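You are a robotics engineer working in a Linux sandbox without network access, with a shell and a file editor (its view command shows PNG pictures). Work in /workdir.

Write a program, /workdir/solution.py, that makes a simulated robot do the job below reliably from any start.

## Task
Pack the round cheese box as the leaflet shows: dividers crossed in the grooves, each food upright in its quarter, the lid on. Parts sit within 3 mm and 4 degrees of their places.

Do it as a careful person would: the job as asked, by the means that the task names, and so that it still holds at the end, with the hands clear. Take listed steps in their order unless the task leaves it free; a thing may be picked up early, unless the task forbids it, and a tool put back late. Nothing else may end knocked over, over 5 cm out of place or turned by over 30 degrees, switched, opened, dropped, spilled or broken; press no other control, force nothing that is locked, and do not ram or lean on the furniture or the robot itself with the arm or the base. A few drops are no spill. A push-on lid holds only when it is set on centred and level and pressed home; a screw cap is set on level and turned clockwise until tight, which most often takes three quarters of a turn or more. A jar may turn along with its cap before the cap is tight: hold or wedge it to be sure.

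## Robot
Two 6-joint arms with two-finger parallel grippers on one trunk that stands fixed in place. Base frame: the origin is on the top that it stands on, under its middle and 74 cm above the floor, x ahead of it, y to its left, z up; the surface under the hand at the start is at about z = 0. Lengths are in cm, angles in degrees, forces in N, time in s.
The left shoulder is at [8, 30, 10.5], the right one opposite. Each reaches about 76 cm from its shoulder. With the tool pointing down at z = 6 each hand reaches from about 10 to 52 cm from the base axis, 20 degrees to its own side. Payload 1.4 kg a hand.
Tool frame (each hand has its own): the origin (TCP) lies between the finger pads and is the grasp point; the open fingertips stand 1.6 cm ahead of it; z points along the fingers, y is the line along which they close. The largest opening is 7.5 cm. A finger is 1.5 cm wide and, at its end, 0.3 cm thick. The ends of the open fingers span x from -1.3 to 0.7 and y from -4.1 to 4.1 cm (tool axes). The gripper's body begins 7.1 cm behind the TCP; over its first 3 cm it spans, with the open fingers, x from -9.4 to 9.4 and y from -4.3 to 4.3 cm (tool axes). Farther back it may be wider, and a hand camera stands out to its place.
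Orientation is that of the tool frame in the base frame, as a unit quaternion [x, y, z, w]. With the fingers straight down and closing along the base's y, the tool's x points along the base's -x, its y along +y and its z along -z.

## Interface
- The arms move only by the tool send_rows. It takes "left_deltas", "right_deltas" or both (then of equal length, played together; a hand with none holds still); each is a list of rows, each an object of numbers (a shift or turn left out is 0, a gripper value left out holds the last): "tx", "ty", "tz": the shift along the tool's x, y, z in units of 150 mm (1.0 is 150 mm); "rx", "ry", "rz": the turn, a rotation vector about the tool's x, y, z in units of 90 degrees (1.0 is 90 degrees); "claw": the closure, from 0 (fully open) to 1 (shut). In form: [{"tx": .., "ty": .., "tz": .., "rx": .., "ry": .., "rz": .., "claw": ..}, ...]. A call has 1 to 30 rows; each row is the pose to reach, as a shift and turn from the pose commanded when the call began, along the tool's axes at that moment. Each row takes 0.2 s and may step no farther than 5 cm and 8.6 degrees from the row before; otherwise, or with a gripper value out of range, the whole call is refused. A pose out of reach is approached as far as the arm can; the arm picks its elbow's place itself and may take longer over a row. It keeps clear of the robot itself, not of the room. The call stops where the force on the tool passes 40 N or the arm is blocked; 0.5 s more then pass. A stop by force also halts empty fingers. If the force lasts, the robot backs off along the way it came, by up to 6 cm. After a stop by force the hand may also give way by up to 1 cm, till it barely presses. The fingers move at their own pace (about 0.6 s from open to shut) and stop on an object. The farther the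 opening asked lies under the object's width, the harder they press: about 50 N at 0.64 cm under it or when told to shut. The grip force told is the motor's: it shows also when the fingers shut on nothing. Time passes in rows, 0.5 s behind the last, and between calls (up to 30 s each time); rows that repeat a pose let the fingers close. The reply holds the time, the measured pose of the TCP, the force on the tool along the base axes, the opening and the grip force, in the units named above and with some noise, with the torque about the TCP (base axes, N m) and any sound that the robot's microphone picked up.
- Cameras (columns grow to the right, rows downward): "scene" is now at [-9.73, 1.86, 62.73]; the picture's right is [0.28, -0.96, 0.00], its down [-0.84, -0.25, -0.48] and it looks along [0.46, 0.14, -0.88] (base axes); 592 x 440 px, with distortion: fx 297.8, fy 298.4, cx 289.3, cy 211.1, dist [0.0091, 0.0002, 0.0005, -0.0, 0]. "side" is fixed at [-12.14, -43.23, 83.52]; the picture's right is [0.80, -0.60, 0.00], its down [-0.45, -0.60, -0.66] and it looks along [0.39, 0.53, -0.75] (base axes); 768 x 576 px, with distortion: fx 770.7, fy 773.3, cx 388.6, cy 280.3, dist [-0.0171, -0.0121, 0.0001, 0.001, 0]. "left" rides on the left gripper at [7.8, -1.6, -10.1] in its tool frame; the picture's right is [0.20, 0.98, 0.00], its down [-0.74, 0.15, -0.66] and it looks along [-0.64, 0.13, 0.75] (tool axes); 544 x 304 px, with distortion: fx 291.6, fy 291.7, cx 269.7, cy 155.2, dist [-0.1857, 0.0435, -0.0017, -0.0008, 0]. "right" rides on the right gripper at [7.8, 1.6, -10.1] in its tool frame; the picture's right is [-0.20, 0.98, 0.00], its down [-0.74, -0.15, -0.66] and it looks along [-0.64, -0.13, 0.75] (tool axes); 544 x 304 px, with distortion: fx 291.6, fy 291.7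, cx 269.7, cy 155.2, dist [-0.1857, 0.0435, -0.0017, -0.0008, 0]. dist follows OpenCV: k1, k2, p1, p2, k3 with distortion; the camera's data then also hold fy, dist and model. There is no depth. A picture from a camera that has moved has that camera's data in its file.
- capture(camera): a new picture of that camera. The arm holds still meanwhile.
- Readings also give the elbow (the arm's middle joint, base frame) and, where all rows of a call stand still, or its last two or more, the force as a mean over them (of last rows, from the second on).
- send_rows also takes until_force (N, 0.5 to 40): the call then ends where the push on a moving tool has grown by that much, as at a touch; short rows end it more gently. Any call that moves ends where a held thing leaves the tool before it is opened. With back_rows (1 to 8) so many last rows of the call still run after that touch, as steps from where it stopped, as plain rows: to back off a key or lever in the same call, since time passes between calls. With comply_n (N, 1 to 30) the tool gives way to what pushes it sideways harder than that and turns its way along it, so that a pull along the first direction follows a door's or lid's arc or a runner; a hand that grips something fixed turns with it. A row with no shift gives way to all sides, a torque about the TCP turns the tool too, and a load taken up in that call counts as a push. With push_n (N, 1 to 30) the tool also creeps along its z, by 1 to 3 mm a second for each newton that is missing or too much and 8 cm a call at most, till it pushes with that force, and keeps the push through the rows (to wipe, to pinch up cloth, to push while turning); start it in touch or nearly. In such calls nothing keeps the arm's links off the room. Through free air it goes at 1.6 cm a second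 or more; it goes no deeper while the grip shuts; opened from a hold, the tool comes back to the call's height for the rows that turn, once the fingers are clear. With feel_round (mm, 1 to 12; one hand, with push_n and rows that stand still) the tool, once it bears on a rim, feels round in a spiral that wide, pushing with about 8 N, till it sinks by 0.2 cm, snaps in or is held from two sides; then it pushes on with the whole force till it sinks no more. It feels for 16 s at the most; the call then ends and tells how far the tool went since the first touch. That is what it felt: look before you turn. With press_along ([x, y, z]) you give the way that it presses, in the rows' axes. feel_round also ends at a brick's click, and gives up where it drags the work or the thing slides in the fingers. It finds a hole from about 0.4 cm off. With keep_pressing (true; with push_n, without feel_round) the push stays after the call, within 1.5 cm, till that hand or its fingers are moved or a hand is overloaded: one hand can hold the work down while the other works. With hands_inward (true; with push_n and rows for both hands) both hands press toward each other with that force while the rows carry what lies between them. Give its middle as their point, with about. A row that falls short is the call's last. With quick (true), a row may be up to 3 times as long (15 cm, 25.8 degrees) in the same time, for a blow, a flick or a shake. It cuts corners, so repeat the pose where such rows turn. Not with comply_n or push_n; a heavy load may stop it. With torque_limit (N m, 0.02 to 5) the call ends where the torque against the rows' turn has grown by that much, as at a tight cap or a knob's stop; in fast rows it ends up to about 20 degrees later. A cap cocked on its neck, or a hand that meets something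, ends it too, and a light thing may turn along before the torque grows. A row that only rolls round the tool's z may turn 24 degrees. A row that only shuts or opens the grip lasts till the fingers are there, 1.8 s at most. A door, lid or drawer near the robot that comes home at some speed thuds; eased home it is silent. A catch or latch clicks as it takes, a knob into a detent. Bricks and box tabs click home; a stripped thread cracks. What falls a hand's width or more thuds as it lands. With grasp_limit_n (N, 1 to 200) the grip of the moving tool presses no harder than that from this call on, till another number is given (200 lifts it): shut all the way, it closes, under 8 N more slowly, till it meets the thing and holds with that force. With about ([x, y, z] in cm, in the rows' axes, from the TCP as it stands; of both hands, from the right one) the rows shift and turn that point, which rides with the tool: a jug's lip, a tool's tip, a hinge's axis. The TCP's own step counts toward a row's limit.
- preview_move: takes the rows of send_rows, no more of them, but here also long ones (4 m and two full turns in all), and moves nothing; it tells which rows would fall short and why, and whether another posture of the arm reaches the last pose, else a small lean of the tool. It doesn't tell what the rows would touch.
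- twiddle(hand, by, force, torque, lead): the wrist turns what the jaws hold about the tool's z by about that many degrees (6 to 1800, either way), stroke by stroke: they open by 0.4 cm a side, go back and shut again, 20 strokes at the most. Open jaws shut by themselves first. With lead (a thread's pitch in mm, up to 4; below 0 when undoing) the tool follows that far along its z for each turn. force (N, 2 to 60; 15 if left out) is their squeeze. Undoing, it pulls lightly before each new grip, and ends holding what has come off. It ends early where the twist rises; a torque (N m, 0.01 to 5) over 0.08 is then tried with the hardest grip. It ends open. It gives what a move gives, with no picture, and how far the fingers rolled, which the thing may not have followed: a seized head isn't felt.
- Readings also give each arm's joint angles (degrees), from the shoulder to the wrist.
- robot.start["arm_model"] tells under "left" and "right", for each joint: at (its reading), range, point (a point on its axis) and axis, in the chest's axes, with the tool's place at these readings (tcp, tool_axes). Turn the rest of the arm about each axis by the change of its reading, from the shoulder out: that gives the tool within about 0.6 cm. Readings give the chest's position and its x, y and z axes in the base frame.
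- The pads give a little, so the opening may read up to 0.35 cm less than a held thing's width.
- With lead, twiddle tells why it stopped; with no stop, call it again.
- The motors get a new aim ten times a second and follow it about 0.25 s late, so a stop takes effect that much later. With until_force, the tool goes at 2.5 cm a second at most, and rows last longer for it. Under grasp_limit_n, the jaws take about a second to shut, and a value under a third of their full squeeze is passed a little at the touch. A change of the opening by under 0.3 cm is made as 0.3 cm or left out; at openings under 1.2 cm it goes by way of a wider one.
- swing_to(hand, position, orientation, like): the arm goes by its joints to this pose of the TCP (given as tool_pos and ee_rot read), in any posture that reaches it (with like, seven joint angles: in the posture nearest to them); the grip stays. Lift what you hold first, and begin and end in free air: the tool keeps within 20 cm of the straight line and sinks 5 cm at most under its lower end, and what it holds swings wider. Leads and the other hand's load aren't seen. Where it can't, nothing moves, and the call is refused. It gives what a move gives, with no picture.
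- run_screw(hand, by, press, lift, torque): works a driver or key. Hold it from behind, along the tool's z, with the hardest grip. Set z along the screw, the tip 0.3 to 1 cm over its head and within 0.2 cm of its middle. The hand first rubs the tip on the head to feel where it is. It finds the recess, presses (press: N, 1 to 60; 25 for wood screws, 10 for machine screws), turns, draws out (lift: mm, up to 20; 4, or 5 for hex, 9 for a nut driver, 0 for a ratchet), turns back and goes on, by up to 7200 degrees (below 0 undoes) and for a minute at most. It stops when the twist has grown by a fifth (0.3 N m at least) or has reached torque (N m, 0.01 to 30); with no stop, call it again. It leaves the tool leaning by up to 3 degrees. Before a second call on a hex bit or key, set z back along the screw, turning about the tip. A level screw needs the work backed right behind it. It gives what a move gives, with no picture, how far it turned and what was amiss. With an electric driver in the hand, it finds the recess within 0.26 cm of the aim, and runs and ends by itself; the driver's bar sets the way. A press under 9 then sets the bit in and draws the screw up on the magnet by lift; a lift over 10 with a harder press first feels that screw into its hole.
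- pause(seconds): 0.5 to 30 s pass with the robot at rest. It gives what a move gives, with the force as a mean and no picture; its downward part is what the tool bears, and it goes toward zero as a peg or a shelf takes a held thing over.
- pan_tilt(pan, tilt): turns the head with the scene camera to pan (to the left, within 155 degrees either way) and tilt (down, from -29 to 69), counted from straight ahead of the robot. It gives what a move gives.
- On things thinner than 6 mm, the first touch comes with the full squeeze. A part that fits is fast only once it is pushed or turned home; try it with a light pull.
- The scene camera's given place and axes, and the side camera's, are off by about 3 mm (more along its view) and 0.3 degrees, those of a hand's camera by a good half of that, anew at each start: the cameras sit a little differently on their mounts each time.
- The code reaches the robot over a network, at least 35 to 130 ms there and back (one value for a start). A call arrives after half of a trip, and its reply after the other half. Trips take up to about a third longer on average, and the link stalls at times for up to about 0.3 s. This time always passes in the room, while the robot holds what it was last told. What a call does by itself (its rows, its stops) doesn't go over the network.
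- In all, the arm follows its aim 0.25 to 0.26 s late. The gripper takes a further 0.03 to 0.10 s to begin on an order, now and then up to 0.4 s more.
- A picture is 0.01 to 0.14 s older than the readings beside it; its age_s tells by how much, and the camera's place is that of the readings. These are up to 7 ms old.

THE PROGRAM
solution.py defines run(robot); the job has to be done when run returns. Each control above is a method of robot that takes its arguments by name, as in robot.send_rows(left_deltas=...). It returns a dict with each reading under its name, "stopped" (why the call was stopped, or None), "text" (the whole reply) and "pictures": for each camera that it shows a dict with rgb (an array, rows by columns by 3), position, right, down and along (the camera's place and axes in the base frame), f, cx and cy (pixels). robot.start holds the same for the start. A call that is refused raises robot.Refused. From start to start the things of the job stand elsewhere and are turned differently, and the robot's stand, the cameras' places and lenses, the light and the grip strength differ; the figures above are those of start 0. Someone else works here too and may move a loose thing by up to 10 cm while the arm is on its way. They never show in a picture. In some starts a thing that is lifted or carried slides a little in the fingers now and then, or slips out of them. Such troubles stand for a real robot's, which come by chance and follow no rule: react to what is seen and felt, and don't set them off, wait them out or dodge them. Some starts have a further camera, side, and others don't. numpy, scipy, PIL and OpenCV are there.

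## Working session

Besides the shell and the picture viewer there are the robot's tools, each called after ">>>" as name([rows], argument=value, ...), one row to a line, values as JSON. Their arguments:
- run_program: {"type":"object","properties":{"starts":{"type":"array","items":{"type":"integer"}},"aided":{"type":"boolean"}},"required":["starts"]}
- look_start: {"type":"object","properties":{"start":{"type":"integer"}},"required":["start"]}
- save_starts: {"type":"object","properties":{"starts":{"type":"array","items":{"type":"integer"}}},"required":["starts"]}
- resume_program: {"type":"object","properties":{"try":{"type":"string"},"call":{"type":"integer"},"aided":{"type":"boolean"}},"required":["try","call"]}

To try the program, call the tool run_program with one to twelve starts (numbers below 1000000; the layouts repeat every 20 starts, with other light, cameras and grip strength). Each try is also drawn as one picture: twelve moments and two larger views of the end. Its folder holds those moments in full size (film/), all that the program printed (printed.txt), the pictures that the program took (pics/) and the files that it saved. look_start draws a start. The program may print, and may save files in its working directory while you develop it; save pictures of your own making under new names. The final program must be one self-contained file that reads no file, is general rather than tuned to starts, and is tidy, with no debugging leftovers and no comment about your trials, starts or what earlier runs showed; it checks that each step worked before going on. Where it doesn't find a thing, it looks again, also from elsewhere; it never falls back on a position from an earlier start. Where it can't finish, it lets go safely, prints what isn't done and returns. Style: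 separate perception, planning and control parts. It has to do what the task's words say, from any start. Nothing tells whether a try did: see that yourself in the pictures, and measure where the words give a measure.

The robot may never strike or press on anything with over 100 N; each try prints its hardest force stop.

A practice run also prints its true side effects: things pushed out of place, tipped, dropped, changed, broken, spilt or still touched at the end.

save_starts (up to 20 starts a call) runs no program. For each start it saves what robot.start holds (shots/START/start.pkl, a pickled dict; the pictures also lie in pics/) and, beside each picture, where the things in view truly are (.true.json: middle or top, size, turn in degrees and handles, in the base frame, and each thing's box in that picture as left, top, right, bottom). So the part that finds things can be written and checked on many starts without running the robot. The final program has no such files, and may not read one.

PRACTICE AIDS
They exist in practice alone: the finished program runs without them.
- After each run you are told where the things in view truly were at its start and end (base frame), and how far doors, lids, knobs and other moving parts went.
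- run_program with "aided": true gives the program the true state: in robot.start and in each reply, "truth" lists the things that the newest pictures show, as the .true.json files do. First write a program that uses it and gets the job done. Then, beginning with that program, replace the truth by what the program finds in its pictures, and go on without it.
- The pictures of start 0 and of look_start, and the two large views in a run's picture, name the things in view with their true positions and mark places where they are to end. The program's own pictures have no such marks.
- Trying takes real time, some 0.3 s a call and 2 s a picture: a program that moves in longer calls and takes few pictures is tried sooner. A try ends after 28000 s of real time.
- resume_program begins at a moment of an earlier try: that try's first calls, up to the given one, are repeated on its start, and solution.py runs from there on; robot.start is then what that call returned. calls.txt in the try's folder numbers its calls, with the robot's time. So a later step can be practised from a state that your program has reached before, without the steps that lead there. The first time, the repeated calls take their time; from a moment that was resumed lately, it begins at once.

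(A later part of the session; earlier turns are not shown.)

>>> run_program(starts=[200,201,202,203,204,205,206,207,208,209])

```text
start 200: the program ran to its end; ended at 456 s after 226 calls; force stops 0; side effects: none; picture: runs/029_start200/film.png
truly, at the start (base frame, cm): round cheese box middle [28.3, 14.6, 2.8], turned -62.0 degrees; notched divider middle [35.5, -11.7, 2.6], turned -90.0 degrees; notched divider middle [40.0, -11.7, 2.6], turned -90.0 degrees; waxed cheddar truckle middle [19.3, -16.6, 2.3], turned -90.0 degrees; cracker stack middle [19.3, -6.6, 2.5], turned -90.0 degrees; herb goat cheese middle [28.0, -16.6, 2.2], turned -90.0 degrees; fig chutney jar middle [28.0, -6.6, 2.6], turned -90.0 degrees; round box lid middle [29.3, 42.5, 2.4], turned -91.0 degrees; lid tray middle [29.3, 42.5, 0.6], turned -91.0 degrees; picnic cheese box leaflet middle [56.8, 14.6, 13.3], turned -93.0 degrees; picnic tray middle [28.8, -11.6, 1.0], turned -90.0 degrees
truly, at the end (base frame, cm): round cheese box middle [28.3, 14.7, 2.8], turned -63.0 degrees; notched divider middle [28.3, 14.7, 2.7], turned -63.0 degrees; notched divider middle [28.3, 14.8, 2.7], turned -153.0 degrees; waxed cheddar truckle middle [32.7, 13.4, 2.4], turned -36.0 degrees; cracker stack middle [29.6, 19.2, 2.6], turned -132.0 degrees; herb goat cheese middle [23.9, 16.1, 2.3], turned -44.0 degrees; fig chutney jar middle [26.9, 10.4, 2.7], turned -66.0 degrees; round box lid middle [28.4, 14.8, 6.4], turned -147.0 degrees; green napkin middle [17.9, 84.6, 2.0], its own corners [[8.5, 80.9, 0.1], [13.8, 91.7, 0.1], [15.7, 88.2, 2.9], [27.3, 74.1, 0.1]], 25% lying open; picnic tray middle [28.8, -11.6, 1.0], turned -90.0 degrees

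start 201: the program ran to its end; ended at 485 s after 236 calls; force stops 0; side effects: none; picture: runs/029_start201/film.png
truly, at the start (base frame, cm): round cheese box middle [31.4, 9.9, 2.8], turned -83.0 degrees; notched divider middle [39.0, -14.5, 2.6], turned -74.0 degrees; notched divider middle [43.3, -13.3, 2.6], turned -74.0 degrees; waxed cheddar truckle middle [24.9, -23.9, 2.3], turned -74.0 degrees; cracker stack middle [22.1, -14.3, 2.5], turned -74.0 degrees; herb goat cheese middle [33.2, -21.4, 2.2], turned -74.0 degrees; fig chutney jar middle [30.4, -11.8, 2.6], turned -74.0 degrees; round box lid middle [34.7, 37.0, 2.4], turned -89.0 degrees; lid tray middle [34.7, 37.0, 0.6], turned -89.0 degrees; picnic tray middle [32.6, -16.4, 1.0], turned -74.0 degrees; picnic cheese box leaflet middle [61.4, 10.8, 13.3], turned -93.0 degrees
truly, at the end (base frame, cm): round cheese box middle [31.4, 9.9, 2.8], turned -83.0 degrees; notched divider middle [31.4, 9.9, 2.7], turned -83.0 degrees; notched divider middle [31.4, 9.9, 2.7], turned 7.0 degrees; waxed cheddar truckle middle [34.9, 7.1, 2.4], turned -42.0 degrees; cracker stack middle [34.2, 13.5, 2.6], turned -18.0 degrees; herb goat cheese middle [27.8, 12.8, 2.3], turned -5.0 degrees; fig chutney jar middle [28.6, 6.3, 2.7], turned -56.0 degrees; round box lid middle [31.4, 9.8, 6.4], turned -144.0 degrees; picnic tray middle [32.5, -16.4, 1.0], turned -74.0 degrees; green napkin middle [22.9, 79.6, 2.0], its own corners [[13.5, 75.9, 0.1], [18.8, 86.7, 0.1], [20.7, 83.2, 2.9], [32.3, 69.1, 0.1]], 25% lying open

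start 202: the program ran to its end; ended at 483 s after 229 calls; force stops 0; side effects: none; picture: runs/029_start202/film.png
truly, at the start (base frame, cm): round cheese box middle [27.7, 15.6, 2.8], turned -87.0 degrees; notched divider middle [35.5, -12.6, 2.6], turned -89.0 degrees; notched divider middle [40.0, -12.5, 2.6], turned -89.0 degrees; waxed cheddar truckle middle [19.4, -17.8, 2.3], turned -89.0 degrees; cracker stack middle [19.3, -7.8, 2.5], turned -89.0 degrees; herb goat cheese middle [28.1, -17.7, 2.2], turned -89.0 degrees; fig chutney jar middle [28.0, -7.7, 2.6], turned -89.0 degrees; round box lid middle [28.6, 40.5, 2.4], turned -93.0 degrees; lid tray middle [28.6, 40.5, 0.6], turned -93.0 degrees; picnic cheese box leaflet middle [54.8, 13.1, 13.3], turned -91.0 degrees; picnic tray middle [28.8, -12.6, 1.0], turned -89.0 degrees
truly, at the end (base frame, cm): round cheese box middle [27.8, 15.6, 2.8], turned -87.0 degrees; notched divider middle [27.8, 15.6, 2.7], turned -87.0 degrees; notched divider middle [27.8, 15.6, 2.7], turned 3.0 degrees; waxed cheddar truckle middle [31.1, 12.6, 2.4], turned -59.0 degrees; cracker stack middle [30.8, 18.9, 2.6], turned 30.0 degrees; herb goat cheese middle [24.4, 18.6, 2.3], turned -44.0 degrees; fig chutney jar middle [24.7, 12.2, 2.7], turned -86.0 degrees; round box lid middle [27.7, 15.6, 6.4], turned -151.0 degrees; green napkin middle [17.9, 84.6, 2.0], its own corners [[8.5, 80.9, 0.1], [13.8, 91.7, 0.1], [15.7, 88.2, 2.9], [27.3, 74.1, 0.1]], 25% lying open; picnic tray middle [28.8, -12.6, 1.0], turned -89.0 degrees

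start 203: the program ran to its end; ended at 446 s after 218 calls; force stops 0; side effects: none; picture: runs/029_start203/film.png
truly, at the start (base frame, cm): round cheese box middle [30.7, 10.2, 2.8], turned -94.0 degrees; notched divider middle [39.7, -17.1, 2.6], turned -91.0 degrees; notched divider middle [44.2, -17.2, 2.6], turned -91.0 degrees; waxed cheddar truckle middle [23.4, -21.8, 2.3], turned -91.0 degrees; cracker stack middle [23.6, -11.8, 2.5], turned -91.0 degrees; herb goat cheese middle [32.1, -22.0, 2.2], turned -91.0 degrees; fig chutney jar middle [32.3, -12.0, 2.6], turned -91.0 degrees; round box lid middle [33.1, 34.8, 2.4], turned -88.0 degrees; lid tray middle [33.1, 34.8, 0.6], turned -88.0 degrees; picnic tray middle [33.0, -17.0, 1.0], turned -91.0 degrees; picnic cheese box leaflet middle [59.8, 11.6, 13.3], turned -90.0 degrees
truly, at the end (base frame, cm): round cheese box middle [30.7, 10.3, 2.8], turned -94.0 degrees; notched divider middle [30.8, 10.3, 2.7], turned -94.0 degrees; notched divider middle [30.8, 10.3, 2.7], turned 176.0 degrees; waxed cheddar truckle middle [33.9, 6.8, 2.4], turned -13.0 degrees; cracker stack middle [34.3, 13.3, 2.6], turned 17.0 degrees; herb goat cheese middle [27.7, 13.8, 2.3], turned -28.0 degrees; fig chutney jar middle [27.2, 7.3, 2.7], turned -85.0 degrees; round box lid middle [30.8, 10.3, 6.4], turned -139.0 degrees; picnic tray middle [33.0, -17.0, 1.0], turned -91.0 degrees; green napkin middle [22.9, 79.6, 2.0], its own corners [[13.5, 75.9, 0.1], [18.8, 86.7, 0.1], [20.7, 83.2, 2.9], [32.3, 69.1, 0.1]], 25% lying open

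start 204: the program ran to its end; ended at 455 s after 234 calls; force stops 0; side effects: none; picture: runs/029_start204/film.png
truly, at the start (base frame, cm): round cheese box middle [27.4, 16.6, 2.8], turned -97.0 degrees; notched divider middle [34.2, -12.2, 2.6], turned -93.0 degrees; notched divider middle [38.7, -12.4, 2.6], turned -93.0 degrees; waxed cheddar truckle middle [17.7, -16.4, 2.3], turned -93.0 degrees; cracker stack middle [18.2, -6.5, 2.5], turned -93.0 degrees; herb goat cheese middle [26.4, -16.9, 2.2], turned -93.0 degrees; fig chutney jar middle [26.9, -6.9, 2.6], turned -93.0 degrees; round box lid middle [28.0, 41.8, 2.4], turned -89.0 degrees; lid tray middle [28.0, 41.8, 0.6], turned -89.0 degrees; picnic cheese box leaflet middle [55.9, 14.3, 13.3], turned -92.0 degrees; picnic tray middle [27.5, -11.9, 1.0], turned -93.0 degrees
truly, at the end (base frame, cm): round cheese box middle [27.5, 16.5, 2.8], turned -97.0 degrees; notched divider middle [27.6, 16.5, 2.7], turned -97.0 degrees; notched divider middle [27.6, 16.5, 2.7], turned -7.0 degrees; waxed cheddar truckle middle [30.3, 12.9, 2.4], turned -72.0 degrees; cracker stack middle [31.1, 19.1, 2.6], turned 15.0 degrees; herb goat cheese middle [24.8, 20.2, 2.3], turned -81.0 degrees; fig chutney jar middle [23.9, 13.7, 2.7], turned -101.0 degrees; round box lid middle [27.4, 16.5, 6.4], turned -151.0 degrees; green napkin middle [17.9, 84.6, 2.0], its own corners [[8.5, 80.9, 0.1], [13.8, 91.7, 0.1], [15.7, 88.2, 2.9], [27.3, 74.1, 0.1]], 25% lying open; picnic tray middle [27.5, -11.9, 1.0], turned -93.0 degrees; lid tray middle [28.0, 41.8, 0.6], turned -89.0 degrees

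start 205: the program ran to its end; ended at 487 s after 236 calls; force stops 0; side effects: none; picture: runs/029_start205/film.png
truly, at the start (base frame, cm): round cheese box middle [33.3, 9.4, 2.8], turned -100.0 degrees; notched divider middle [40.2, -14.5, 2.6], turned -85.0 degrees; notched divider middle [44.6, -14.1, 2.6], turned -85.0 degrees; waxed cheddar truckle middle [24.4, -20.8, 2.3], turned -85.0 degrees; cracker stack middle [23.6, -10.8, 2.5], turned -85.0 degrees; herb goat cheese middle [33.1, -20.1, 2.2], turned -85.0 degrees; fig chutney jar middle [32.3, -10.1, 2.6], turned -85.0 degrees; round box lid middle [33.3, 36.2, 2.4], turned -95.0 degrees; lid tray middle [33.3, 36.2, 0.6], turned -95.0 degrees; picnic tray middle [33.5, -15.0, 1.0], turned -85.0 degrees; picnic cheese box leaflet middle [61.9, 10.2, 13.3], turned -91.0 degrees
truly, at the end (base frame, cm): round cheese box middle [33.3, 9.4, 2.8], turned -100.0 degrees; notched divider middle [33.4, 9.4, 2.7], turned -100.0 degrees; notched divider middle [33.4, 9.4, 2.7], turned 170.0 degrees; waxed cheddar truckle middle [35.9, 5.6, 2.4], turned -93.0 degrees; cracker stack middle [37.0, 12.0, 2.6], turned 12.0 degrees; herb goat cheese middle [30.7, 13.0, 2.3], turned -33.0 degrees; fig chutney jar middle [29.7, 6.8, 2.7], turned -89.0 degrees; round box lid middle [33.4, 9.4, 6.4], turned -138.0 degrees; green napkin middle [22.9, 79.6, 2.0], its own corners [[13.5, 75.9, 0.1], [18.8, 86.7, 0.1], [20.7, 83.2, 2.9], [32.3, 69.1, 0.1]], 25% lying open; picnic tray middle [33.5, -15.0, 1.0], turned -85.0 degrees

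start 206: the program ran to its end; ended at 458 s after 238 calls; force stops 0; side effects: none; picture: runs/029_start206/film.png
truly, at the start (base frame, cm): round cheese box middle [30.4, 9.6, 2.8], turned -90.0 degrees; notched divider middle [39.9, -16.2, 2.6], turned -90.0 degrees; notched divider middle [44.4, -16.2, 2.6], turned -90.0 degrees; waxed cheddar truckle middle [23.7, -21.4, 2.3], turned -90.0 degrees; cracker stack middle [23.6, -11.4, 2.5], turned -90.0 degrees; herb goat cheese middle [32.4, -21.3, 2.2], turned -90.0 degrees; fig chutney jar middle [32.3, -11.3, 2.6], turned -90.0 degrees; round box lid middle [33.1, 34.3, 2.4], turned -84.0 degrees; lid tray middle [33.1, 34.3, 0.6], turned -84.0 degrees; picnic tray middle [33.2, -16.3, 1.0], turned -90.0 degrees; picnic cheese box leaflet middle [60.6, 10.1, 13.3], turned -93.0 degrees
truly, at the end (base frame, cm): round cheese box middle [30.4, 9.7, 2.8], turned -90.0 degrees; notched divider middle [30.4, 9.7, 2.7], turned -90.0 degrees; notched divider middle [30.5, 9.7, 2.7], turned -180.0 degrees; waxed cheddar truckle middle [33.6, 6.4, 2.4], turned -78.0 degrees; cracker stack middle [33.7, 13.1, 2.6], turned 21.0 degrees; herb goat cheese middle [27.2, 12.8, 2.3], turned -24.0 degrees; fig chutney jar middle [27.3, 6.4, 2.7], turned -82.0 degrees; round box lid middle [30.3, 9.8, 6.4], turned -137.0 degrees; picnic tray middle [33.2, -16.3, 1.0], turned -90.0 degrees; green napkin middle [22.9, 79.6, 2.0], its own corners [[13.5, 75.9, 0.1], [18.8, 86.7, 0.1], [20.7, 83.2, 2.9], [32.3, 69.1, 0.1]], 25% lying open

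start 207: the program ran to its end; ended at 404 s after 228 calls; force stops 0; side effects: none; picture: runs/029_start207/film.png
truly, at the start (base frame, cm): round cheese box middle [27.7, 30.7, 2.8], turned -101.0 degrees; notched divider middle [34.2, 6.4, 2.6], turned -92.0 degrees; notched divider middle [38.7, 6.3, 2.6], turned -92.0 degrees; waxed cheddar truckle middle [17.9, 1.9, 2.3], turned -92.0 degrees; cracker stack middle [18.1, 11.9, 2.5], turned -92.0 degrees; herb goat cheese middle [26.5, 1.6, 2.2], turned -92.0 degrees; fig chutney jar middle [26.8, 11.6, 2.6], turned -92.0 degrees; round box lid middle [29.0, 54.7, 2.4], turned -86.0 degrees; picnic cheese box leaflet middle [54.7, 27.9, 13.3], turned -91.0 degrees; picnic tray middle [27.5, 6.6, 1.0], turned -92.0 degrees; lid tray middle [29.0, 54.7, 0.6], turned -86.0 degrees
truly, at the end (base frame, cm): round cheese box middle [27.7, 30.6, 2.8], turned -101.0 degrees; notched divider middle [27.8, 30.6, 2.7], turned 79.0 degrees; notched divider middle [27.8, 30.6, 2.7], turned -11.0 degrees; waxed cheddar truckle middle [30.3, 26.9, 2.4], turned -77.0 degrees; cracker stack middle [31.6, 33.3, 2.6], turned 1.0 degrees; herb goat cheese middle [25.2, 34.5, 2.3], turned -94.0 degrees; fig chutney jar middle [24.0, 28.1, 2.7], turned -18.0 degrees; round box lid middle [27.8, 30.6, 6.4], turned -131.0 degrees; lid tray middle [29.0, 54.7, 0.6], turned -86.0 degrees; green napkin middle [17.9, 99.6, 2.0], its own corners [[8.5, 95.9, 0.1], [13.8, 106.7, 0.1], [15.7, 103.2, 2.9], [27.3, 89.1, 0.1]], 25% lying open

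start 208: the program ran to its end; ended at 558 s after 264 calls; force stops 0; side effects: none; picture: runs/029_start208/film.png
truly, at the start (base frame, cm): round cheese box middle [30.8, 10.0, 2.8], turned -81.0 degrees; notched divider middle [39.5, -17.8, 2.6], turned -92.0 degrees; notched divider middle [44.0, -18.0, 2.6], turned -92.0 degrees; waxed cheddar truckle middle [23.1, -22.1, 2.3], turned -92.0 degrees; cracker stack middle [23.5, -12.1, 2.5], turned -92.0 degrees; herb goat cheese middle [31.8, -22.5, 2.2], turned -92.0 degrees; fig chutney jar middle [32.2, -12.5, 2.6], turned -92.0 degrees; round box lid middle [33.3, 36.3, 2.4], turned -100.0 degrees; lid tray middle [33.3, 36.3, 0.6], turned -100.0 degrees; picnic tray middle [32.8, -17.5, 1.0], turned -92.0 degrees; picnic cheese box leaflet middle [60.4, 10.6, 13.3], turned -87.0 degrees
truly, at the end (base frame, cm): round cheese box middle [30.8, 10.0, 2.8], turned -81.0 degrees; notched divider middle [30.8, 10.0, 2.7], turned -81.0 degrees; notched divider middle [30.8, 10.0, 2.7], turned -171.0 degrees; waxed cheddar truckle middle [34.5, 7.3, 2.4], turned -69.0 degrees; cracker stack middle [33.5, 13.9, 2.6], turned 28.0 degrees; herb goat cheese middle [27.0, 12.7, 2.3], turned -11.0 degrees; fig chutney jar middle [28.1, 6.4, 2.7], turned -71.0 degrees; round box lid middle [30.8, 10.1, 6.4], turned -145.0 degrees; picnic tray middle [32.8, -17.5, 1.0], turned -92.0 degrees; green napkin middle [22.9, 79.6, 2.0], its own corners [[13.5, 75.9, 0.1], [18.8, 86.7, 0.1], [20.7, 83.2, 2.9], [32.3, 69.1, 0.1]], 25% lying open

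start 209: the program ran to its end; ended at 520 s after 266 calls; force stops 0; side effects: none; picture: runs/029_start209/film.png
truly, at the start (base frame, cm): round cheese box middle [31.6, 11.7, 2.8], turned -99.0 degrees; notched divider middle [40.0, -18.6, 2.6], turned -99.0 degrees; notched divider middle [44.5, -19.2, 2.6], turned -99.0 degrees; waxed cheddar truckle middle [23.3, -21.1, 2.3], turned -99.0 degrees; cracker stack middle [24.7, -11.2, 2.5], turned -99.0 degrees; herb goat cheese middle [31.9, -22.4, 2.2], turned -99.0 degrees; fig chutney jar middle [33.3, -12.5, 2.6], turned -99.0 degrees; round box lid middle [33.9, 35.0, 2.4], turned -89.0 degrees; lid tray middle [33.9, 35.0, 0.6], turned -89.0 degrees; picnic tray middle [33.4, -17.6, 1.0], turned -99.0 degrees; picnic cheese box leaflet middle [59.1, 10.0, 13.3], turned -90.0 degrees
truly, at the end (base frame, cm): round cheese box middle [31.7, 11.7, 2.8], turned -99.0 degrees; notched divider middle [31.7, 11.7, 2.7], turned -99.0 degrees; notched divider middle [31.7, 11.7, 2.7], turned 171.0 degrees; waxed cheddar truckle middle [34.5, 8.0, 2.4], turned -28.0 degrees; cracker stack middle [35.4, 14.5, 2.6], turned 2.0 degrees; herb goat cheese middle [29.0, 15.4, 2.3], turned -41.0 degrees; fig chutney jar middle [27.9, 9.1, 2.7], turned -98.0 degrees; round box lid middle [31.7, 11.8, 6.4], turned -130.0 degrees; picnic tray middle [33.4, -17.6, 1.0], turned -99.0 degrees; green napkin middle [22.9, 79.6, 2.0], its own corners [[13.5, 75.9, 0.1], [18.8, 86.7, 0.1], [20.7, 83.2, 2.9], [32.3, 69.1, 0.1]], 25% lying open
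```

```bash
cd /workdir/dev; cat > chk.py <<'E'
"stdin rows: start, box x y yaw, A x y yaw, B x y yaw, cheddar, crackers, goat, jar, lid (x y each)"
import sys,numpy as np
for l in sys.stdin:
    v=list(map(float,l.split()));b=np.array(v[1:3]);a=np.radians(v[3]);R=np.array([[np.cos(a),-np.sin(a)],[np.sin(a),np.cos(a)]])
    P=np.array([v[4:6],v[7:9],*np.reshape(v[10:],(-1,2))]);seat=3.25*np.array([(0,0),(0,0),(1,1),(-1,1),(-1,-1),(1,-1),(0,0)])
    d=np.linalg.norm((P-b)@R-seat,axis=1)
    print(int(v[0]),'mm:',' '.join('%s %.1f'%(n,10*x) for n,x in zip('A B ch cr go ja lid'.split(),d)),'deg',(v[6]-v[3]+90)%180-90,(v[9]-v[3])%180-90,'OK' if d.max()<=.3 else 'OFF')
E
python chk.py <<'E'
200 28.3 14.7 -63 28.3 14.7 -63 28.3 14.8 -153 32.7 13.4 29.6 19.2 23.9 16.1 26.9 10.4 28.4 14.8
201 31.4 9.9 -83 31.4 9.9 -83 31.4 9.9 7 34.9 7.1 34.2 13.5 27.8 12.8 28.6 6.3 31.4 9.8
202 27.8 15.6 -87 27.8 15.6 -87 27.8 15.6 3 31.1 12.6 30.8 18.9 24.4 18.6 24.7 12.2 27.7 15.6
203 30.7 10.3 -94 30.8 10.3 -94 30.8 10.3 176 33.9 6.8 34.3 13.3 27.7 13.8 27.2 7.3 30.8 10.3
204 27.5 16.5 -97 27.6 16.5 -97 27.6 16.5 -7 30.3 12.9 31.1 19.1 24.8 20.2 23.9 13.7 27.4 16.5
205 33.3 9.4 -100 33.4 9.4 -100 33.4 9.4 170 35.9 5.6 37.0 12.0 30.7 13.0 29.7 6.8 33.4 9.4
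206 30.4 9.7 -90 30.4 9.7 -90 30.5 9.7 -180 33.6 6.4 33.7 13.1 27.2 12.8 27.3 6.4 30.3 9.8
207 27.7 30.6 -101 27.8 30.6 79 27.8 30.6 -11 30.3 26.9 31.6 33.3 25.2 34.5 24.0 28.1 27.8 30.6
208 30.8 10.0 -81 30.8 10.0 -81 30.8 10.0 -171 34.5 7.3 33.5 13.9 27.0 12.7 28.1 6.4 30.8 10.1
209 31.7 11.7 -99 31.7 11.7 -99 31.7 11.7 171 34.5 8.0 35.4 14.5 29.0 15.4 27.9 9.1 31.7 11.8
E
tail -n 3 ../runs/029*/printed.txt
```

```text
200 mm: A 0.0 B 1.0 ch 1.2 cr 1.8 go 0.4 ja 0.7 lid 1.4 deg 0.0 0.0 OK
201 mm: A 0.0 B 0.0 ch 1.3 cr 0.4 go 0.7 ja 0.4 lid 1.0 deg 0.0 0.0 OK
202 mm: A 0.0 B 0.0 ch 1.4 cr 1.4 go 0.8 ja 0.3 lid 1.0 deg 0.0 0.0 OK
203 mm: A 1.0 B 1.0 ch 1.9 cr 1.3 go 0.3 ja 0.3 lid 1.0 deg 0.0 0.0 OK
204 mm: A 1.0 B 1.0 ch 0.4 cr 2.3 go 1.5 ja 0.4 lid 1.0 deg 0.0 0.0 OK
205 mm: A 1.0 B 1.0 ch 0.5 cr 0.7 go 1.7 ja 1.7 lid 1.0 deg 0.0 0.0 OK
206 mm: A 0.0 B 1.0 ch 0.7 cr 1.6 go 1.6 ja 1.6 lid 1.4 deg 0.0 0.0 OK
207 mm: A 1.0 B 1.0 ch 1.1 cr 1.6 go 1.1 ja 1.3 lid 1.0 deg 0.0 0.0 OK
208 mm: A 0.0 B 0.0 ch 0.2 cr 1.8 go 0.8 ja 1.2 lid 1.0 deg 0.0 0.0 OK
209 mm: A 0.0 B 0.0 ch 1.0 cr 1.0 go 0.2 ja 1.3 lid 1.0 deg 0.0 0.0 OK
==> ../runs/029_start200/printed.txt <==

==> ../runs/029_start201/printed.txt <==

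==> ../runs/029_start202/printed.txt <==

==> ../runs/029_start203/printed.txt <==

==> ../runs/029_start204/printed.txt <==

==> ../runs/029_start205/printed.txt <==

==> ../runs/029_start206/printed.txt <==

==> ../runs/029_start207/printed.txt <==

==> ../runs/029_start208/printed.txt <==

==> ../runs/029_start209/printed.txt <==
```

View /workdir/runs/029_start200/film.png

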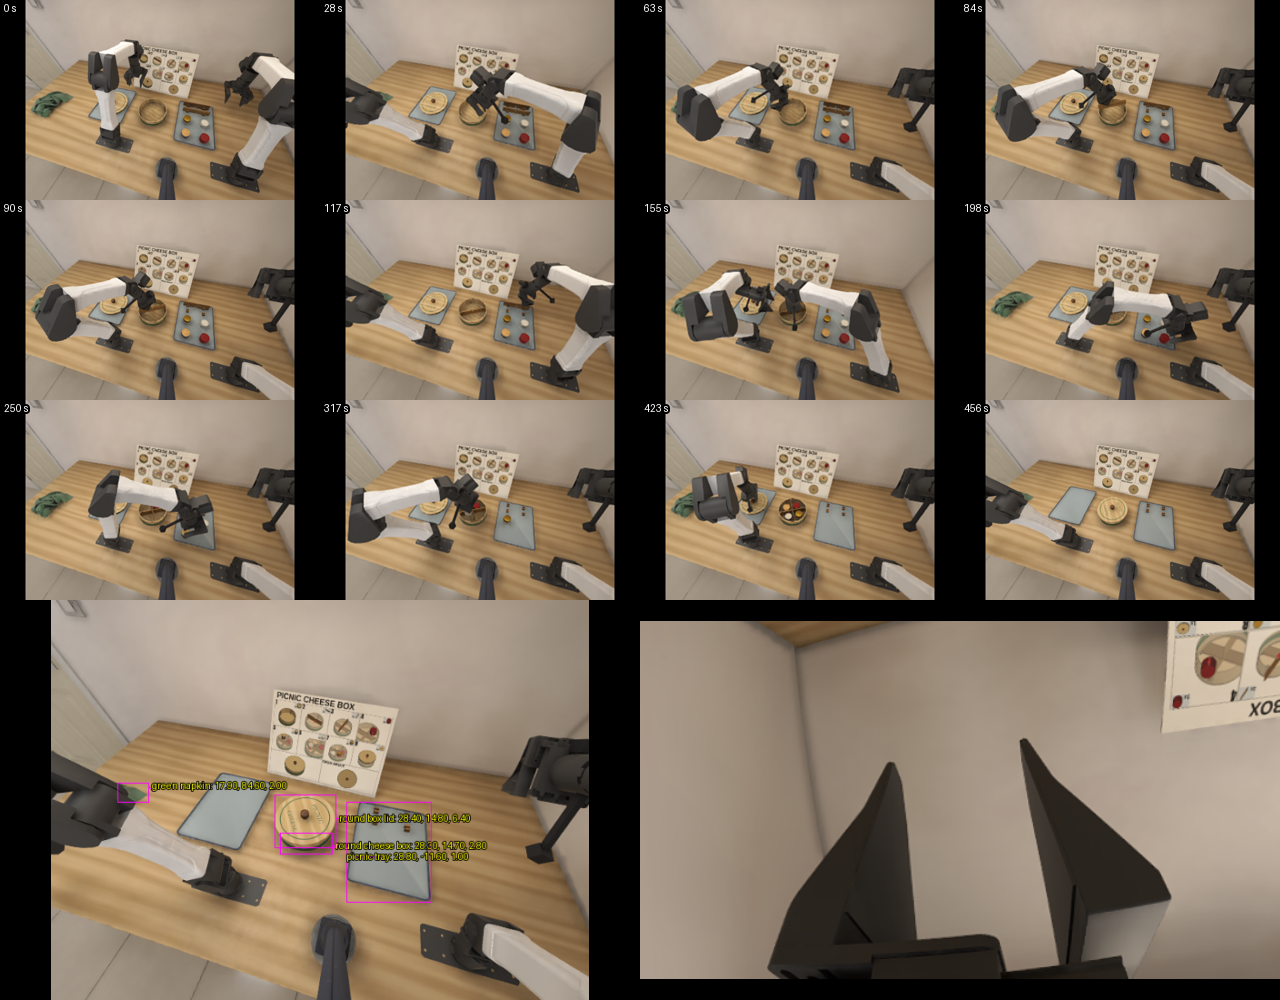

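>>> run_program(starts=[210,211,212,213,214,215,216,217,218,219])

```text
start 210: the program ran to its end; ended at 484 s after 226 calls; force stops 0; side effects: none; picture: runs/030_start210/film.png
truly, at the start (base frame, cm): round cheese box middle [30.4, 10.7, 2.8], turned -68.0 degrees; notched divider middle [39.8, -17.1, 2.6], turned -97.0 degrees; notched divider middle [44.2, -17.7, 2.6], turned -97.0 degrees; waxed cheddar truckle middle [23.1, -20.1, 2.3], turned -97.0 degrees; cracker stack middle [24.3, -10.2, 2.5], turned -97.0 degrees; herb goat cheese middle [31.7, -21.2, 2.2], turned -97.0 degrees; fig chutney jar middle [32.9, -11.3, 2.6], turned -97.0 degrees; round box lid middle [34.3, 36.8, 2.4], turned -93.0 degrees; lid tray middle [34.3, 36.8, 0.6], turned -93.0 degrees; picnic tray middle [33.1, -16.3, 1.0], turned -97.0 degrees; picnic cheese box leaflet middle [60.9, 9.7, 13.3], turned -88.0 degrees
truly, at the end (base frame, cm): round cheese box middle [30.4, 10.8, 2.8], turned -68.0 degrees; notched divider middle [30.5, 10.8, 2.7], turned -68.0 degrees; notched divider middle [30.5, 10.8, 2.7], turned -158.0 degrees; waxed cheddar truckle middle [34.7, 9.0, 2.4], turned -70.0 degrees; cracker stack middle [32.2, 15.1, 2.6], turned -147.0 degrees; herb goat cheese middle [26.2, 12.4, 2.3], turned -12.0 degrees; fig chutney jar middle [28.6, 6.6, 2.7], turned -68.0 degrees; round box lid middle [30.4, 10.8, 6.4], turned -155.0 degrees; picnic tray middle [33.1, -16.3, 1.0], turned -97.0 degrees; green napkin middle [22.9, 79.6, 2.0], its own corners [[13.5, 75.9, 0.1], [18.8, 86.7, 0.1], [20.7, 83.2, 2.9], [32.3, 69.1, 0.1]], 25% lying open

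start 211: the program ran to its end; ended at 447 s after 224 calls; force stops 0; side effects: none; picture: runs/030_start211/film.png
truly, at the start (base frame, cm): round cheese box middle [27.5, 17.1, 2.8], turned -94.0 degrees; notched divider middle [35.0, -10.9, 2.6], turned -88.0 degrees; notched divider middle [39.5, -10.7, 2.6], turned -88.0 degrees; waxed cheddar truckle middle [19.0, -16.6, 2.3], turned -88.0 degrees; cracker stack middle [18.6, -6.6, 2.5], turned -88.0 degrees; herb goat cheese middle [27.7, -16.2, 2.2], turned -88.0 degrees; fig chutney jar middle [27.3, -6.2, 2.6], turned -88.0 degrees; round box lid middle [28.0, 39.9, 2.4], turned -87.0 degrees; lid tray middle [28.0, 39.9, 0.6], turned -87.0 degrees; picnic cheese box leaflet middle [55.3, 16.1, 13.3], turned -86.0 degrees; picnic tray middle [28.3, -11.2, 1.0], turned -88.0 degrees
truly, at the end (base frame, cm): round cheese box middle [27.5, 17.1, 2.8], turned -94.0 degrees; notched divider middle [27.6, 17.1, 2.7], turned -94.0 degrees; notched divider middle [27.6, 17.1, 2.7], turned -4.0 degrees; waxed cheddar truckle middle [30.5, 13.7, 2.4], turned -64.0 degrees; cracker stack middle [31.0, 20.0, 2.6], turned 25.0 degrees; herb goat cheese middle [24.5, 20.6, 2.3], turned -42.0 degrees; fig chutney jar middle [24.1, 14.2, 2.7], turned -93.0 degrees; round box lid middle [27.6, 17.1, 6.4], turned -145.0 degrees; green napkin middle [17.9, 84.6, 2.0], its own corners [[8.5, 80.9, 0.1], [13.8, 91.7, 0.1], [15.7, 88.2, 2.9], [27.3, 74.1, 0.1]], 25% lying open; picnic tray middle [28.3, -11.2, 1.0], turned -88.0 degrees

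start 212: the program ran to its end; ended at 515 s after 258 calls; force stops 0; side effects: none; picture: runs/030_start212/film.png
truly, at the start (base frame, cm): round cheese box middle [23.2, 29.5, 2.8], turned -85.0 degrees; notched divider middle [31.0, 2.9, 2.6], turned -88.0 degrees; notched divider middle [35.5, 3.1, 2.6], turned -88.0 degrees; waxed cheddar truckle middle [15.0, -2.7, 2.3], turned -88.0 degrees; cracker stack middle [14.6, 7.3, 2.5], turned -88.0 degrees; herb goat cheese middle [23.7, -2.4, 2.2], turned -88.0 degrees; fig chutney jar middle [23.3, 7.6, 2.6], turned -88.0 degrees; round box lid middle [23.1, 56.5, 2.4], turned -84.0 degrees; picnic cheese box leaflet middle [49.1, 30.0, 13.3], turned -90.0 degrees; picnic tray middle [24.3, 2.7, 1.0], turned -88.0 degrees; lid tray middle [23.1, 56.5, 0.6], turned -84.0 degrees
truly, at the end (base frame, cm): round cheese box middle [23.2, 29.5, 2.8], turned -85.0 degrees; notched divider middle [23.3, 29.5, 2.7], turned -85.0 degrees; notched divider middle [23.3, 29.5, 2.7], turned 5.0 degrees; waxed cheddar truckle middle [26.7, 26.5, 2.4], turned -55.0 degrees; cracker stack middle [26.2, 32.9, 2.6], turned 22.0 degrees; herb goat cheese middle [19.8, 32.6, 2.3], turned -67.0 degrees; round box lid middle [23.3, 29.5, 6.4], turned -121.0 degrees; lid tray middle [23.1, 56.5, 0.6], turned -84.0 degrees; green napkin middle [12.9, 99.6, 2.0], its own corners [[3.5, 95.9, 0.1], [8.8, 106.7, 0.1], [10.7, 103.2, 2.9], [22.3, 89.1, 0.1]], 25% lying open; picnic tray middle [24.3, 2.7, 1.0], turned -88.0 degrees
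Setback: the jar has been moved

start 213: the program ran to its end; ended at 530 s after 259 calls; force stops 0; side effects: none; picture: runs/030_start213/film.png
truly, at the start (base frame, cm): round cheese box middle [22.2, 20.4, 2.8], turned -84.0 degrees; notched divider middle [29.2, -7.4, 2.6], turned -105.0 degrees; notched divider middle [33.6, -8.5, 2.6], turned -105.0 degrees; waxed cheddar truckle middle [12.3, -8.1, 2.3], turned -105.0 degrees; cracker stack middle [14.8, 1.6, 2.5], turned -105.0 degrees; herb goat cheese middle [20.7, -10.3, 2.2], turned -105.0 degrees; fig chutney jar middle [23.2, -0.6, 2.6], turned -105.0 degrees; round box lid middle [24.1, 46.4, 2.4], turned -87.0 degrees; picnic cheese box leaflet middle [50.5, 20.1, 13.3], turned -92.0 degrees; lid tray middle [24.1, 46.4, 0.6], turned -87.0 degrees; picnic tray middle [22.7, -5.7, 1.0], turned -105.0 degrees
truly, at the end (base frame, cm): round cheese box middle [22.2, 20.3, 2.8], turned -84.0 degrees; notched divider middle [22.2, 20.3, 2.7], turned -84.0 degrees; notched divider middle [22.2, 20.3, 2.7], turned 6.0 degrees; waxed cheddar truckle middle [25.7, 17.4, 2.4], turned -52.0 degrees; cracker stack middle [25.1, 23.8, 2.6], turned 22.0 degrees; herb goat cheese middle [18.7, 23.2, 2.3], turned -70.0 degrees; fig chutney jar middle [19.3, 16.8, 2.7], turned -118.0 degrees; round box lid middle [22.2, 20.3, 6.4], turned -149.0 degrees; green napkin middle [12.9, 89.6, 2.0], its own corners [[3.5, 85.9, 0.1], [8.8, 96.7, 0.1], [10.7, 93.2, 2.9], [22.3, 79.1, 0.1]], 25% lying open; picnic tray middle [22.7, -5.7, 1.0], turned -105.0 degrees; lid tray middle [24.1, 46.4, 0.6], turned -87.0 degrees

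start 214: the program ran to its end; ended at 636 s after 307 calls; force stops 0; side effects: none; picture: runs/030_start214/film.png
truly, at the start (base frame, cm): round cheese box middle [28.1, 14.9, 2.8], turned -97.0 degrees; notched divider middle [36.8, -10.5, 2.6], turned -90.0 degrees; notched divider middle [41.3, -10.5, 2.6], turned -90.0 degrees; waxed cheddar truckle middle [20.6, -15.5, 2.3], turned -90.0 degrees; cracker stack middle [20.6, -5.5, 2.5], turned -90.0 degrees; herb goat cheese middle [29.3, -15.5, 2.2], turned -90.0 degrees; fig chutney jar middle [29.3, -5.5, 2.6], turned -90.0 degrees; round box lid middle [28.2, 39.8, 2.4], turned -87.0 degrees; lid tray middle [28.2, 39.8, 0.6], turned -87.0 degrees; picnic cheese box leaflet middle [57.0, 13.6, 13.3], turned -88.0 degrees; picnic tray middle [30.1, -10.5, 1.0], turned -90.0 degrees
truly, at the end (base frame, cm): round cheese box middle [28.1, 14.8, 2.8], turned -97.0 degrees; notched divider middle [28.2, 14.8, 2.7], turned -97.0 degrees; notched divider middle [28.2, 14.8, 2.7], turned -7.0 degrees; waxed cheddar truckle middle [30.9, 11.3, 2.4], turned -73.0 degrees; cracker stack middle [31.8, 17.6, 2.6], turned 15.0 degrees; herb goat cheese middle [25.3, 18.5, 2.3], turned -78.0 degrees; fig chutney jar middle [24.5, 12.1, 2.7], turned -87.0 degrees; round box lid middle [28.1, 14.9, 6.4], turned -145.0 degrees; green napkin middle [17.9, 84.6, 2.0], its own corners [[8.5, 80.9, 0.1], [13.8, 91.7, 0.1], [15.7, 88.2, 2.9], [27.3, 74.1, 0.1]], 25% lying open; picnic tray middle [30.1, -10.5, 1.0], turned -90.0 degrees
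Setback: the jar has been moved

start 215: the program ran to its end; ended at 652 s after 328 calls; force stops 0; side effects: none; picture: runs/030_start215/film.png
truly, at the start (base frame, cm): round cheese box middle [33.4, 11.7, 2.8], turned -100.0 degrees; notched divider middle [40.5, -14.5, 2.6], turned -90.0 degrees; notched divider middle [45.0, -14.5, 2.6], turned -90.0 degrees; waxed cheddar truckle middle [24.3, -19.6, 2.3], turned -90.0 degrees; cracker stack middle [24.3, -9.6, 2.5], turned -90.0 degrees; herb goat cheese middle [33.0, -19.6, 2.2], turned -90.0 degrees; fig chutney jar middle [33.0, -9.6, 2.6], turned -90.0 degrees; round box lid middle [33.4, 36.6, 2.4], turned -95.0 degrees; lid tray middle [33.4, 36.6, 0.6], turned -95.0 degrees; picnic tray middle [33.8, -14.6, 1.0], turned -90.0 degrees; picnic cheese box leaflet middle [60.7, 10.5, 13.3], turned -86.0 degrees
truly, at the end (base frame, cm): round cheese box middle [33.3, 12.0, 2.8], turned -101.0 degrees; notched divider middle [33.2, 12.0, 2.7], turned -101.0 degrees; notched divider middle [33.2, 12.0, 2.7], turned -11.0 degrees; waxed cheddar truckle middle [35.7, 8.2, 2.4], turned -23.0 degrees; cracker stack middle [37.1, 14.5, 2.6], turned 8.0 degrees; herb goat cheese middle [30.7, 15.8, 2.3], turned -31.0 degrees; fig chutney jar middle [29.5, 9.5, 2.7], turned -91.0 degrees; round box lid middle [33.2, 12.0, 6.4], turned -138.0 degrees; picnic tray middle [33.8, -14.6, 1.0], turned -90.0 degrees; green napkin middle [22.9, 79.6, 2.0], its own corners [[13.5, 75.9, 0.1], [18.8, 86.7, 0.1], [20.7, 83.2, 2.9], [32.3, 69.1, 0.1]], 25% lying open
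Setback: the right hand was stopped: stopped in row 7 (right hand): the held thing left the tool; the commanded pose is now the measured one

start 216: the program ran to its end; ended at 549 s after 255 calls; force stops 0; side effects: none; picture: runs/030_start216/film.png
truly, at the start (base frame, cm): round cheese box middle [31.2, 10.3, 2.8], turned -85.0 degrees; notched divider middle [39.8, -14.9, 2.6], turned -90.0 degrees; notched divider middle [44.3, -14.9, 2.6], turned -90.0 degrees; waxed cheddar truckle middle [23.6, -19.8, 2.3], turned -90.0 degrees; cracker stack middle [23.7, -9.8, 2.5], turned -90.0 degrees; herb goat cheese middle [32.3, -19.8, 2.2], turned -90.0 degrees; fig chutney jar middle [32.4, -9.8, 2.6], turned -90.0 degrees; round box lid middle [35.1, 35.5, 2.4], turned -90.0 degrees; lid tray middle [35.1, 35.5, 0.6], turned -90.0 degrees; picnic tray middle [33.1, -14.8, 1.0], turned -90.0 degrees; picnic cheese box leaflet middle [59.9, 9.7, 13.3], turned -90.0 degrees
truly, at the end (base frame, cm): round cheese box middle [31.2, 10.4, 2.8], turned -85.0 degrees; notched divider middle [31.2, 10.4, 2.7], turned -85.0 degrees; notched divider middle [31.3, 10.4, 2.7], turned -175.0 degrees; waxed cheddar truckle middle [34.7, 7.5, 2.4], turned -78.0 degrees; cracker stack middle [34.1, 14.0, 2.6], turned 23.0 degrees; herb goat cheese middle [27.6, 13.3, 2.3], turned -66.0 degrees; fig chutney jar middle [28.2, 6.9, 2.7], turned -77.0 degrees; round box lid middle [31.3, 10.3, 6.4], turned -139.0 degrees; picnic tray middle [33.1, -14.8, 1.0], turned -90.0 degrees; green napkin middle [22.9, 79.6, 2.0], its own corners [[13.5, 75.9, 0.1], [18.8, 86.7, 0.1], [20.7, 83.2, 2.9], [32.3, 69.1, 0.1]], 25% lying open
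Setback: the left hand was stopped: stopped in row 6 (left hand): the held thing left the tool; the commanded pose is now the measured one

start 217: the program ran to its end; ended at 469 s after 231 calls; force stops 0; side effects: none; picture: runs/030_start217/film.png
truly, at the start (base frame, cm): round cheese box middle [31.0, 10.8, 2.8], turned -88.0 degrees; notched divider middle [40.7, -17.6, 2.6], turned -94.0 degrees; notched divider middle [45.2, -17.8, 2.6], turned -94.0 degrees; waxed cheddar truckle middle [24.2, -21.5, 2.3], turned -94.0 degrees; cracker stack middle [24.9, -11.5, 2.5], turned -94.0 degrees; herb goat cheese middle [32.9, -22.1, 2.2], turned -94.0 degrees; fig chutney jar middle [33.5, -12.1, 2.6], turned -94.0 degrees; round box lid middle [33.7, 34.3, 2.4], turned -96.0 degrees; lid tray middle [33.7, 34.3, 0.6], turned -96.0 degrees; picnic tray middle [34.0, -17.1, 1.0], turned -94.0 degrees; picnic cheese box leaflet middle [61.0, 8.8, 13.3], turned -94.0 degrees
truly, at the end (base frame, cm): round cheese box middle [31.1, 10.8, 2.8], turned -88.0 degrees; notched divider middle [31.2, 10.8, 2.7], turned -88.0 degrees; notched divider middle [31.2, 10.8, 2.7], turned -178.0 degrees; waxed cheddar truckle middle [34.6, 7.6, 2.4], turned -87.0 degrees; cracker stack middle [34.2, 14.1, 2.6], turned 19.0 degrees; herb goat cheese middle [27.8, 13.8, 2.3], turned -26.0 degrees; fig chutney jar middle [28.0, 7.5, 2.7], turned -82.0 degrees; round box lid middle [31.1, 10.8, 6.4], turned -139.0 degrees; picnic tray middle [34.0, -17.1, 1.0], turned -94.0 degrees; green napkin middle [22.9, 79.6, 2.0], its own corners [[13.5, 75.9, 0.1], [18.8, 86.7, 0.1], [20.7, 83.2, 2.9], [32.3, 69.1, 0.1]], 25% lying open

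start 218: the program ran to its end; ended at 512 s after 266 calls; force stops 0; side effects: none; picture: runs/030_start218/film.png
truly, at the start (base frame, cm): round cheese box middle [27.3, 20.9, 2.8], turned -101.0 degrees; notched divider middle [34.9, -4.4, 2.6], turned -89.0 degrees; notched divider middle [39.4, -4.3, 2.6], turned -89.0 degrees; waxed cheddar truckle middle [18.8, -9.8, 2.3], turned -89.0 degrees; cracker stack middle [18.6, 0.2, 2.5], turned -89.0 degrees; herb goat cheese middle [27.5, -9.6, 2.2], turned -89.0 degrees; fig chutney jar middle [27.3, 0.4, 2.6], turned -89.0 degrees; round box lid middle [28.9, 47.3, 2.4], turned -88.0 degrees; picnic cheese box leaflet middle [55.2, 19.8, 13.3], turned -90.0 degrees; lid tray middle [28.9, 47.3, 0.6], turned -88.0 degrees; picnic tray middle [28.2, -4.6, 1.0], turned -89.0 degrees
truly, at the end (base frame, cm): round cheese box middle [27.4, 21.0, 2.8], turned -101.0 degrees; notched divider middle [27.3, 21.0, 2.7], turned -101.0 degrees; notched divider middle [27.3, 20.9, 2.7], turned -11.0 degrees; waxed cheddar truckle middle [29.8, 17.3, 2.4], turned -74.0 degrees; cracker stack middle [31.1, 23.4, 2.6], turned 10.0 degrees; herb goat cheese middle [24.7, 24.8, 2.3], turned -81.0 degrees; fig chutney jar middle [23.6, 18.4, 2.7], turned 2.0 degrees; round box lid middle [27.4, 21.0, 6.4], turned -128.0 degrees; green napkin middle [17.9, 89.6, 2.0], its own corners [[8.5, 85.9, 0.1], [13.8, 96.7, 0.1], [15.7, 93.2, 2.9], [27.3, 79.1, 0.1]], 25% lying open; picnic tray middle [28.2, -4.6, 1.0], turned -89.0 degrees; lid tray middle [28.9, 47.3, 0.6], turned -88.0 degrees
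Setback: the left hand was stopped: stopped in row 8 (left hand): the held thing left the tool; the commanded pose is now the measured one
Setback: the left hand was stopped: stopped in row 7 (left hand): the held thing left the tool; the commanded pose is now the measured one

start 219: the program ran to its end; ended at 387 s after 213 calls; force stops 0; side effects: none; picture: runs/030_start219/film.png
truly, at the start (base frame, cm): round cheese box middle [25.5, 29.5, 2.8], turned -95.0 degrees; notched divider middle [35.7, 6.5, 2.6], turned -91.0 degrees; notched divider middle [40.1, 6.4, 2.6], turned -91.0 degrees; waxed cheddar truckle middle [19.3, 1.9, 2.3], turned -91.0 degrees; cracker stack middle [19.6, 11.9, 2.5], turned -91.0 degrees; herb goat cheese middle [28.0, 1.7, 2.2], turned -91.0 degrees; fig chutney jar middle [28.3, 11.7, 2.6], turned -91.0 degrees; round box lid middle [28.5, 55.3, 2.4], turned -98.0 degrees; picnic cheese box leaflet middle [57.1, 31.4, 13.3], turned -88.0 degrees; picnic tray middle [29.0, 6.7, 1.0], turned -91.0 degrees; lid tray middle [28.5, 55.3, 0.6], turned -98.0 degrees
truly, at the end (base frame, cm): round cheese box middle [25.4, 29.5, 2.8], turned -95.0 degrees; notched divider middle [25.4, 29.5, 2.7], turned 85.0 degrees; notched divider middle [25.5, 29.4, 2.7], turned -5.0 degrees; waxed cheddar truckle middle [28.3, 26.0, 2.4], turned -78.0 degrees; cracker stack middle [28.9, 32.3, 2.6], turned 0.0 degrees; herb goat cheese middle [22.5, 32.9, 2.3], turned 41.0 degrees; fig chutney jar middle [21.9, 26.6, 2.7], turned -19.0 degrees; round box lid middle [25.4, 29.6, 6.4], turned -134.0 degrees; lid tray middle [28.5, 55.3, 0.6], turned -98.0 degrees; green napkin middle [17.9, 99.6, 2.0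], its own corners [[8.5, 95.9, 0.1], [13.8, 106.7, 0.1], [15.7, 103.2, 2.9], [27.3, 89.1, 0.1]], 25% lying open
```

```bash
cd /workdir/dev; python chk.py <<'E'
210 30.4 10.8 -68 30.5 10.8 -68 30.5 10.8 -158 34.7 9.0 32.2 15.1 26.2 12.4 28.6 6.6 30.4 10.8
211 27.5 17.1 -94 27.6 17.1 -94 27.6 17.1 -4 30.5 13.7 31.0 20.0 24.5 20.6 24.1 14.2 27.6 17.1
212 23.2 29.5 -85 23.3 29.5 -85 23.3 29.5 5 26.7 26.5 26.2 32.9 19.8 32.6 nan nan 23.3 29.5
213 22.2 20.3 -84 22.2 20.3 -84 22.2 20.3 6 25.7 17.4 25.1 23.8 18.7 23.2 19.3 16.8 22.2 20.3
214 28.1 14.8 -97 28.2 14.8 -97 28.2 14.8 -7 30.9 11.3 31.8 17.6 25.3 18.5 24.5 12.1 28.1 14.9
215 33.3 12.0 -101 33.2 12.0 -101 33.2 12.0 -11 35.7 8.2 37.1 14.5 30.7 15.8 29.5 9.5 33.2 12.0
216 31.2 10.4 -85 31.2 10.4 -85 31.3 10.4 -175 34.7 7.5 34.1 14.0 27.6 13.3 28.2 6.9 31.3 10.3
217 31.1 10.8 -88 31.2 10.8 -88 31.2 10.8 -178 34.6 7.6 34.2 14.1 27.8 13.8 28.0 7.5 31.1 10.8
218 27.4 21.0 -101 27.3 21.0 -101 27.3 20.9 -11 29.8 17.3 31.1 23.4 24.7 24.8 23.6 18.4 27.4 21.0
219 25.4 29.5 -95 25.4 29.5 85 25.5 29.4 -5 28.3 26.0 28.9 32.3 22.5 32.9 21.9 26.6 25.4 29.6
E
cd ../runs/030_start212; ls pics | grep png | tail -16; ls pics | wc -l; tail -30 calls.txt | cut -c1-150
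```

```text
210 mm: A 1.0 B 1.0 ch 0.7 cr 0.7 go 2.0 ja 0.3 lid 0.0 deg 0.0 0.0 OK
211 mm: A 1.0 B 1.0 ch 0.7 cr 1.2 go 0.3 ja 1.3 lid 1.0 deg 0.0 0.0 OK
212 mm: A 1.0 B 1.0 ch 0.5 cr 1.3 go 1.9 ja nan lid 1.0 deg 0.0 0.0 OFF
213 mm: A 0.0 B 0.0 ch 0.7 cr 0.7 go 0.7 ja 0.7 lid 0.0 deg 0.0 0.0 OK
214 mm: A 1.0 B 1.0 ch 1.3 cr 0.8 go 0.8 ja 1.3 lid 1.0 deg 0.0 0.0 OK
215 mm: A 1.0 B 1.0 ch 1.7 cr 0.7 go 0.3 ja 0.7 lid 1.0 deg 0.0 0.0 OK
216 mm: A 0.0 B 1.0 ch 0.6 cr 1.0 go 1.0 ja 0.5 lid 1.4 deg 0.0 0.0 OK
217 mm: A 1.0 B 1.0 ch 1.5 cr 0.7 go 1.5 ja 0.7 lid 0.0 deg 0.0 0.0 OK
218 mm: A 1.0 B 1.4 ch 2.0 cr 2.0 go 1.3 ja 0.3 lid 0.0 deg 0.0 0.0 OK
219 mm: A 0.0 B 1.4 ch 0.6 cr 1.6 go 1.3 ja 0.6 lid 1.0 deg 0.0 0.0 OK
255_left.png
257_left.png
261_left.png
263_left.png
265_left.png
267_left.png
270_left.png
272_left.png
277_left.png
279_left.png
280_scene.png
282_left.png
283_scene.png
286_left.png
290_left.png
293_scene.png
216
229 459.7 s capture
230 465.0 s send_rows
231 465.1 s capture
232 470.2 s send_rows
233 470.3 s capture
234 477.8 s send_rows
235 477.9 s capture
236 479.7 s send_rows
237 479.8 s capture
238 481.9 s send_rows
239 484.5 s send_rows
240 485.3 s send_rows
241 487.9 s send_rows
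242 487.9 s capture
243 493.5 s send_rows
244 493.6 s capture
245 493.8 s capture
246 495.4 s send_rows
247 495.4 s capture
248 495.7 s capture
249 497.0 s send_rows
250 500.0 s send_rows
251 500.1 s capture
252 501.4 s send_rows
253 503.0 s send_rows
254 506.9 s send_rows
255 507.0 s capture
256 511.3 s send_rows
257 515.3 s send_rows
258 515.4 s capture
```

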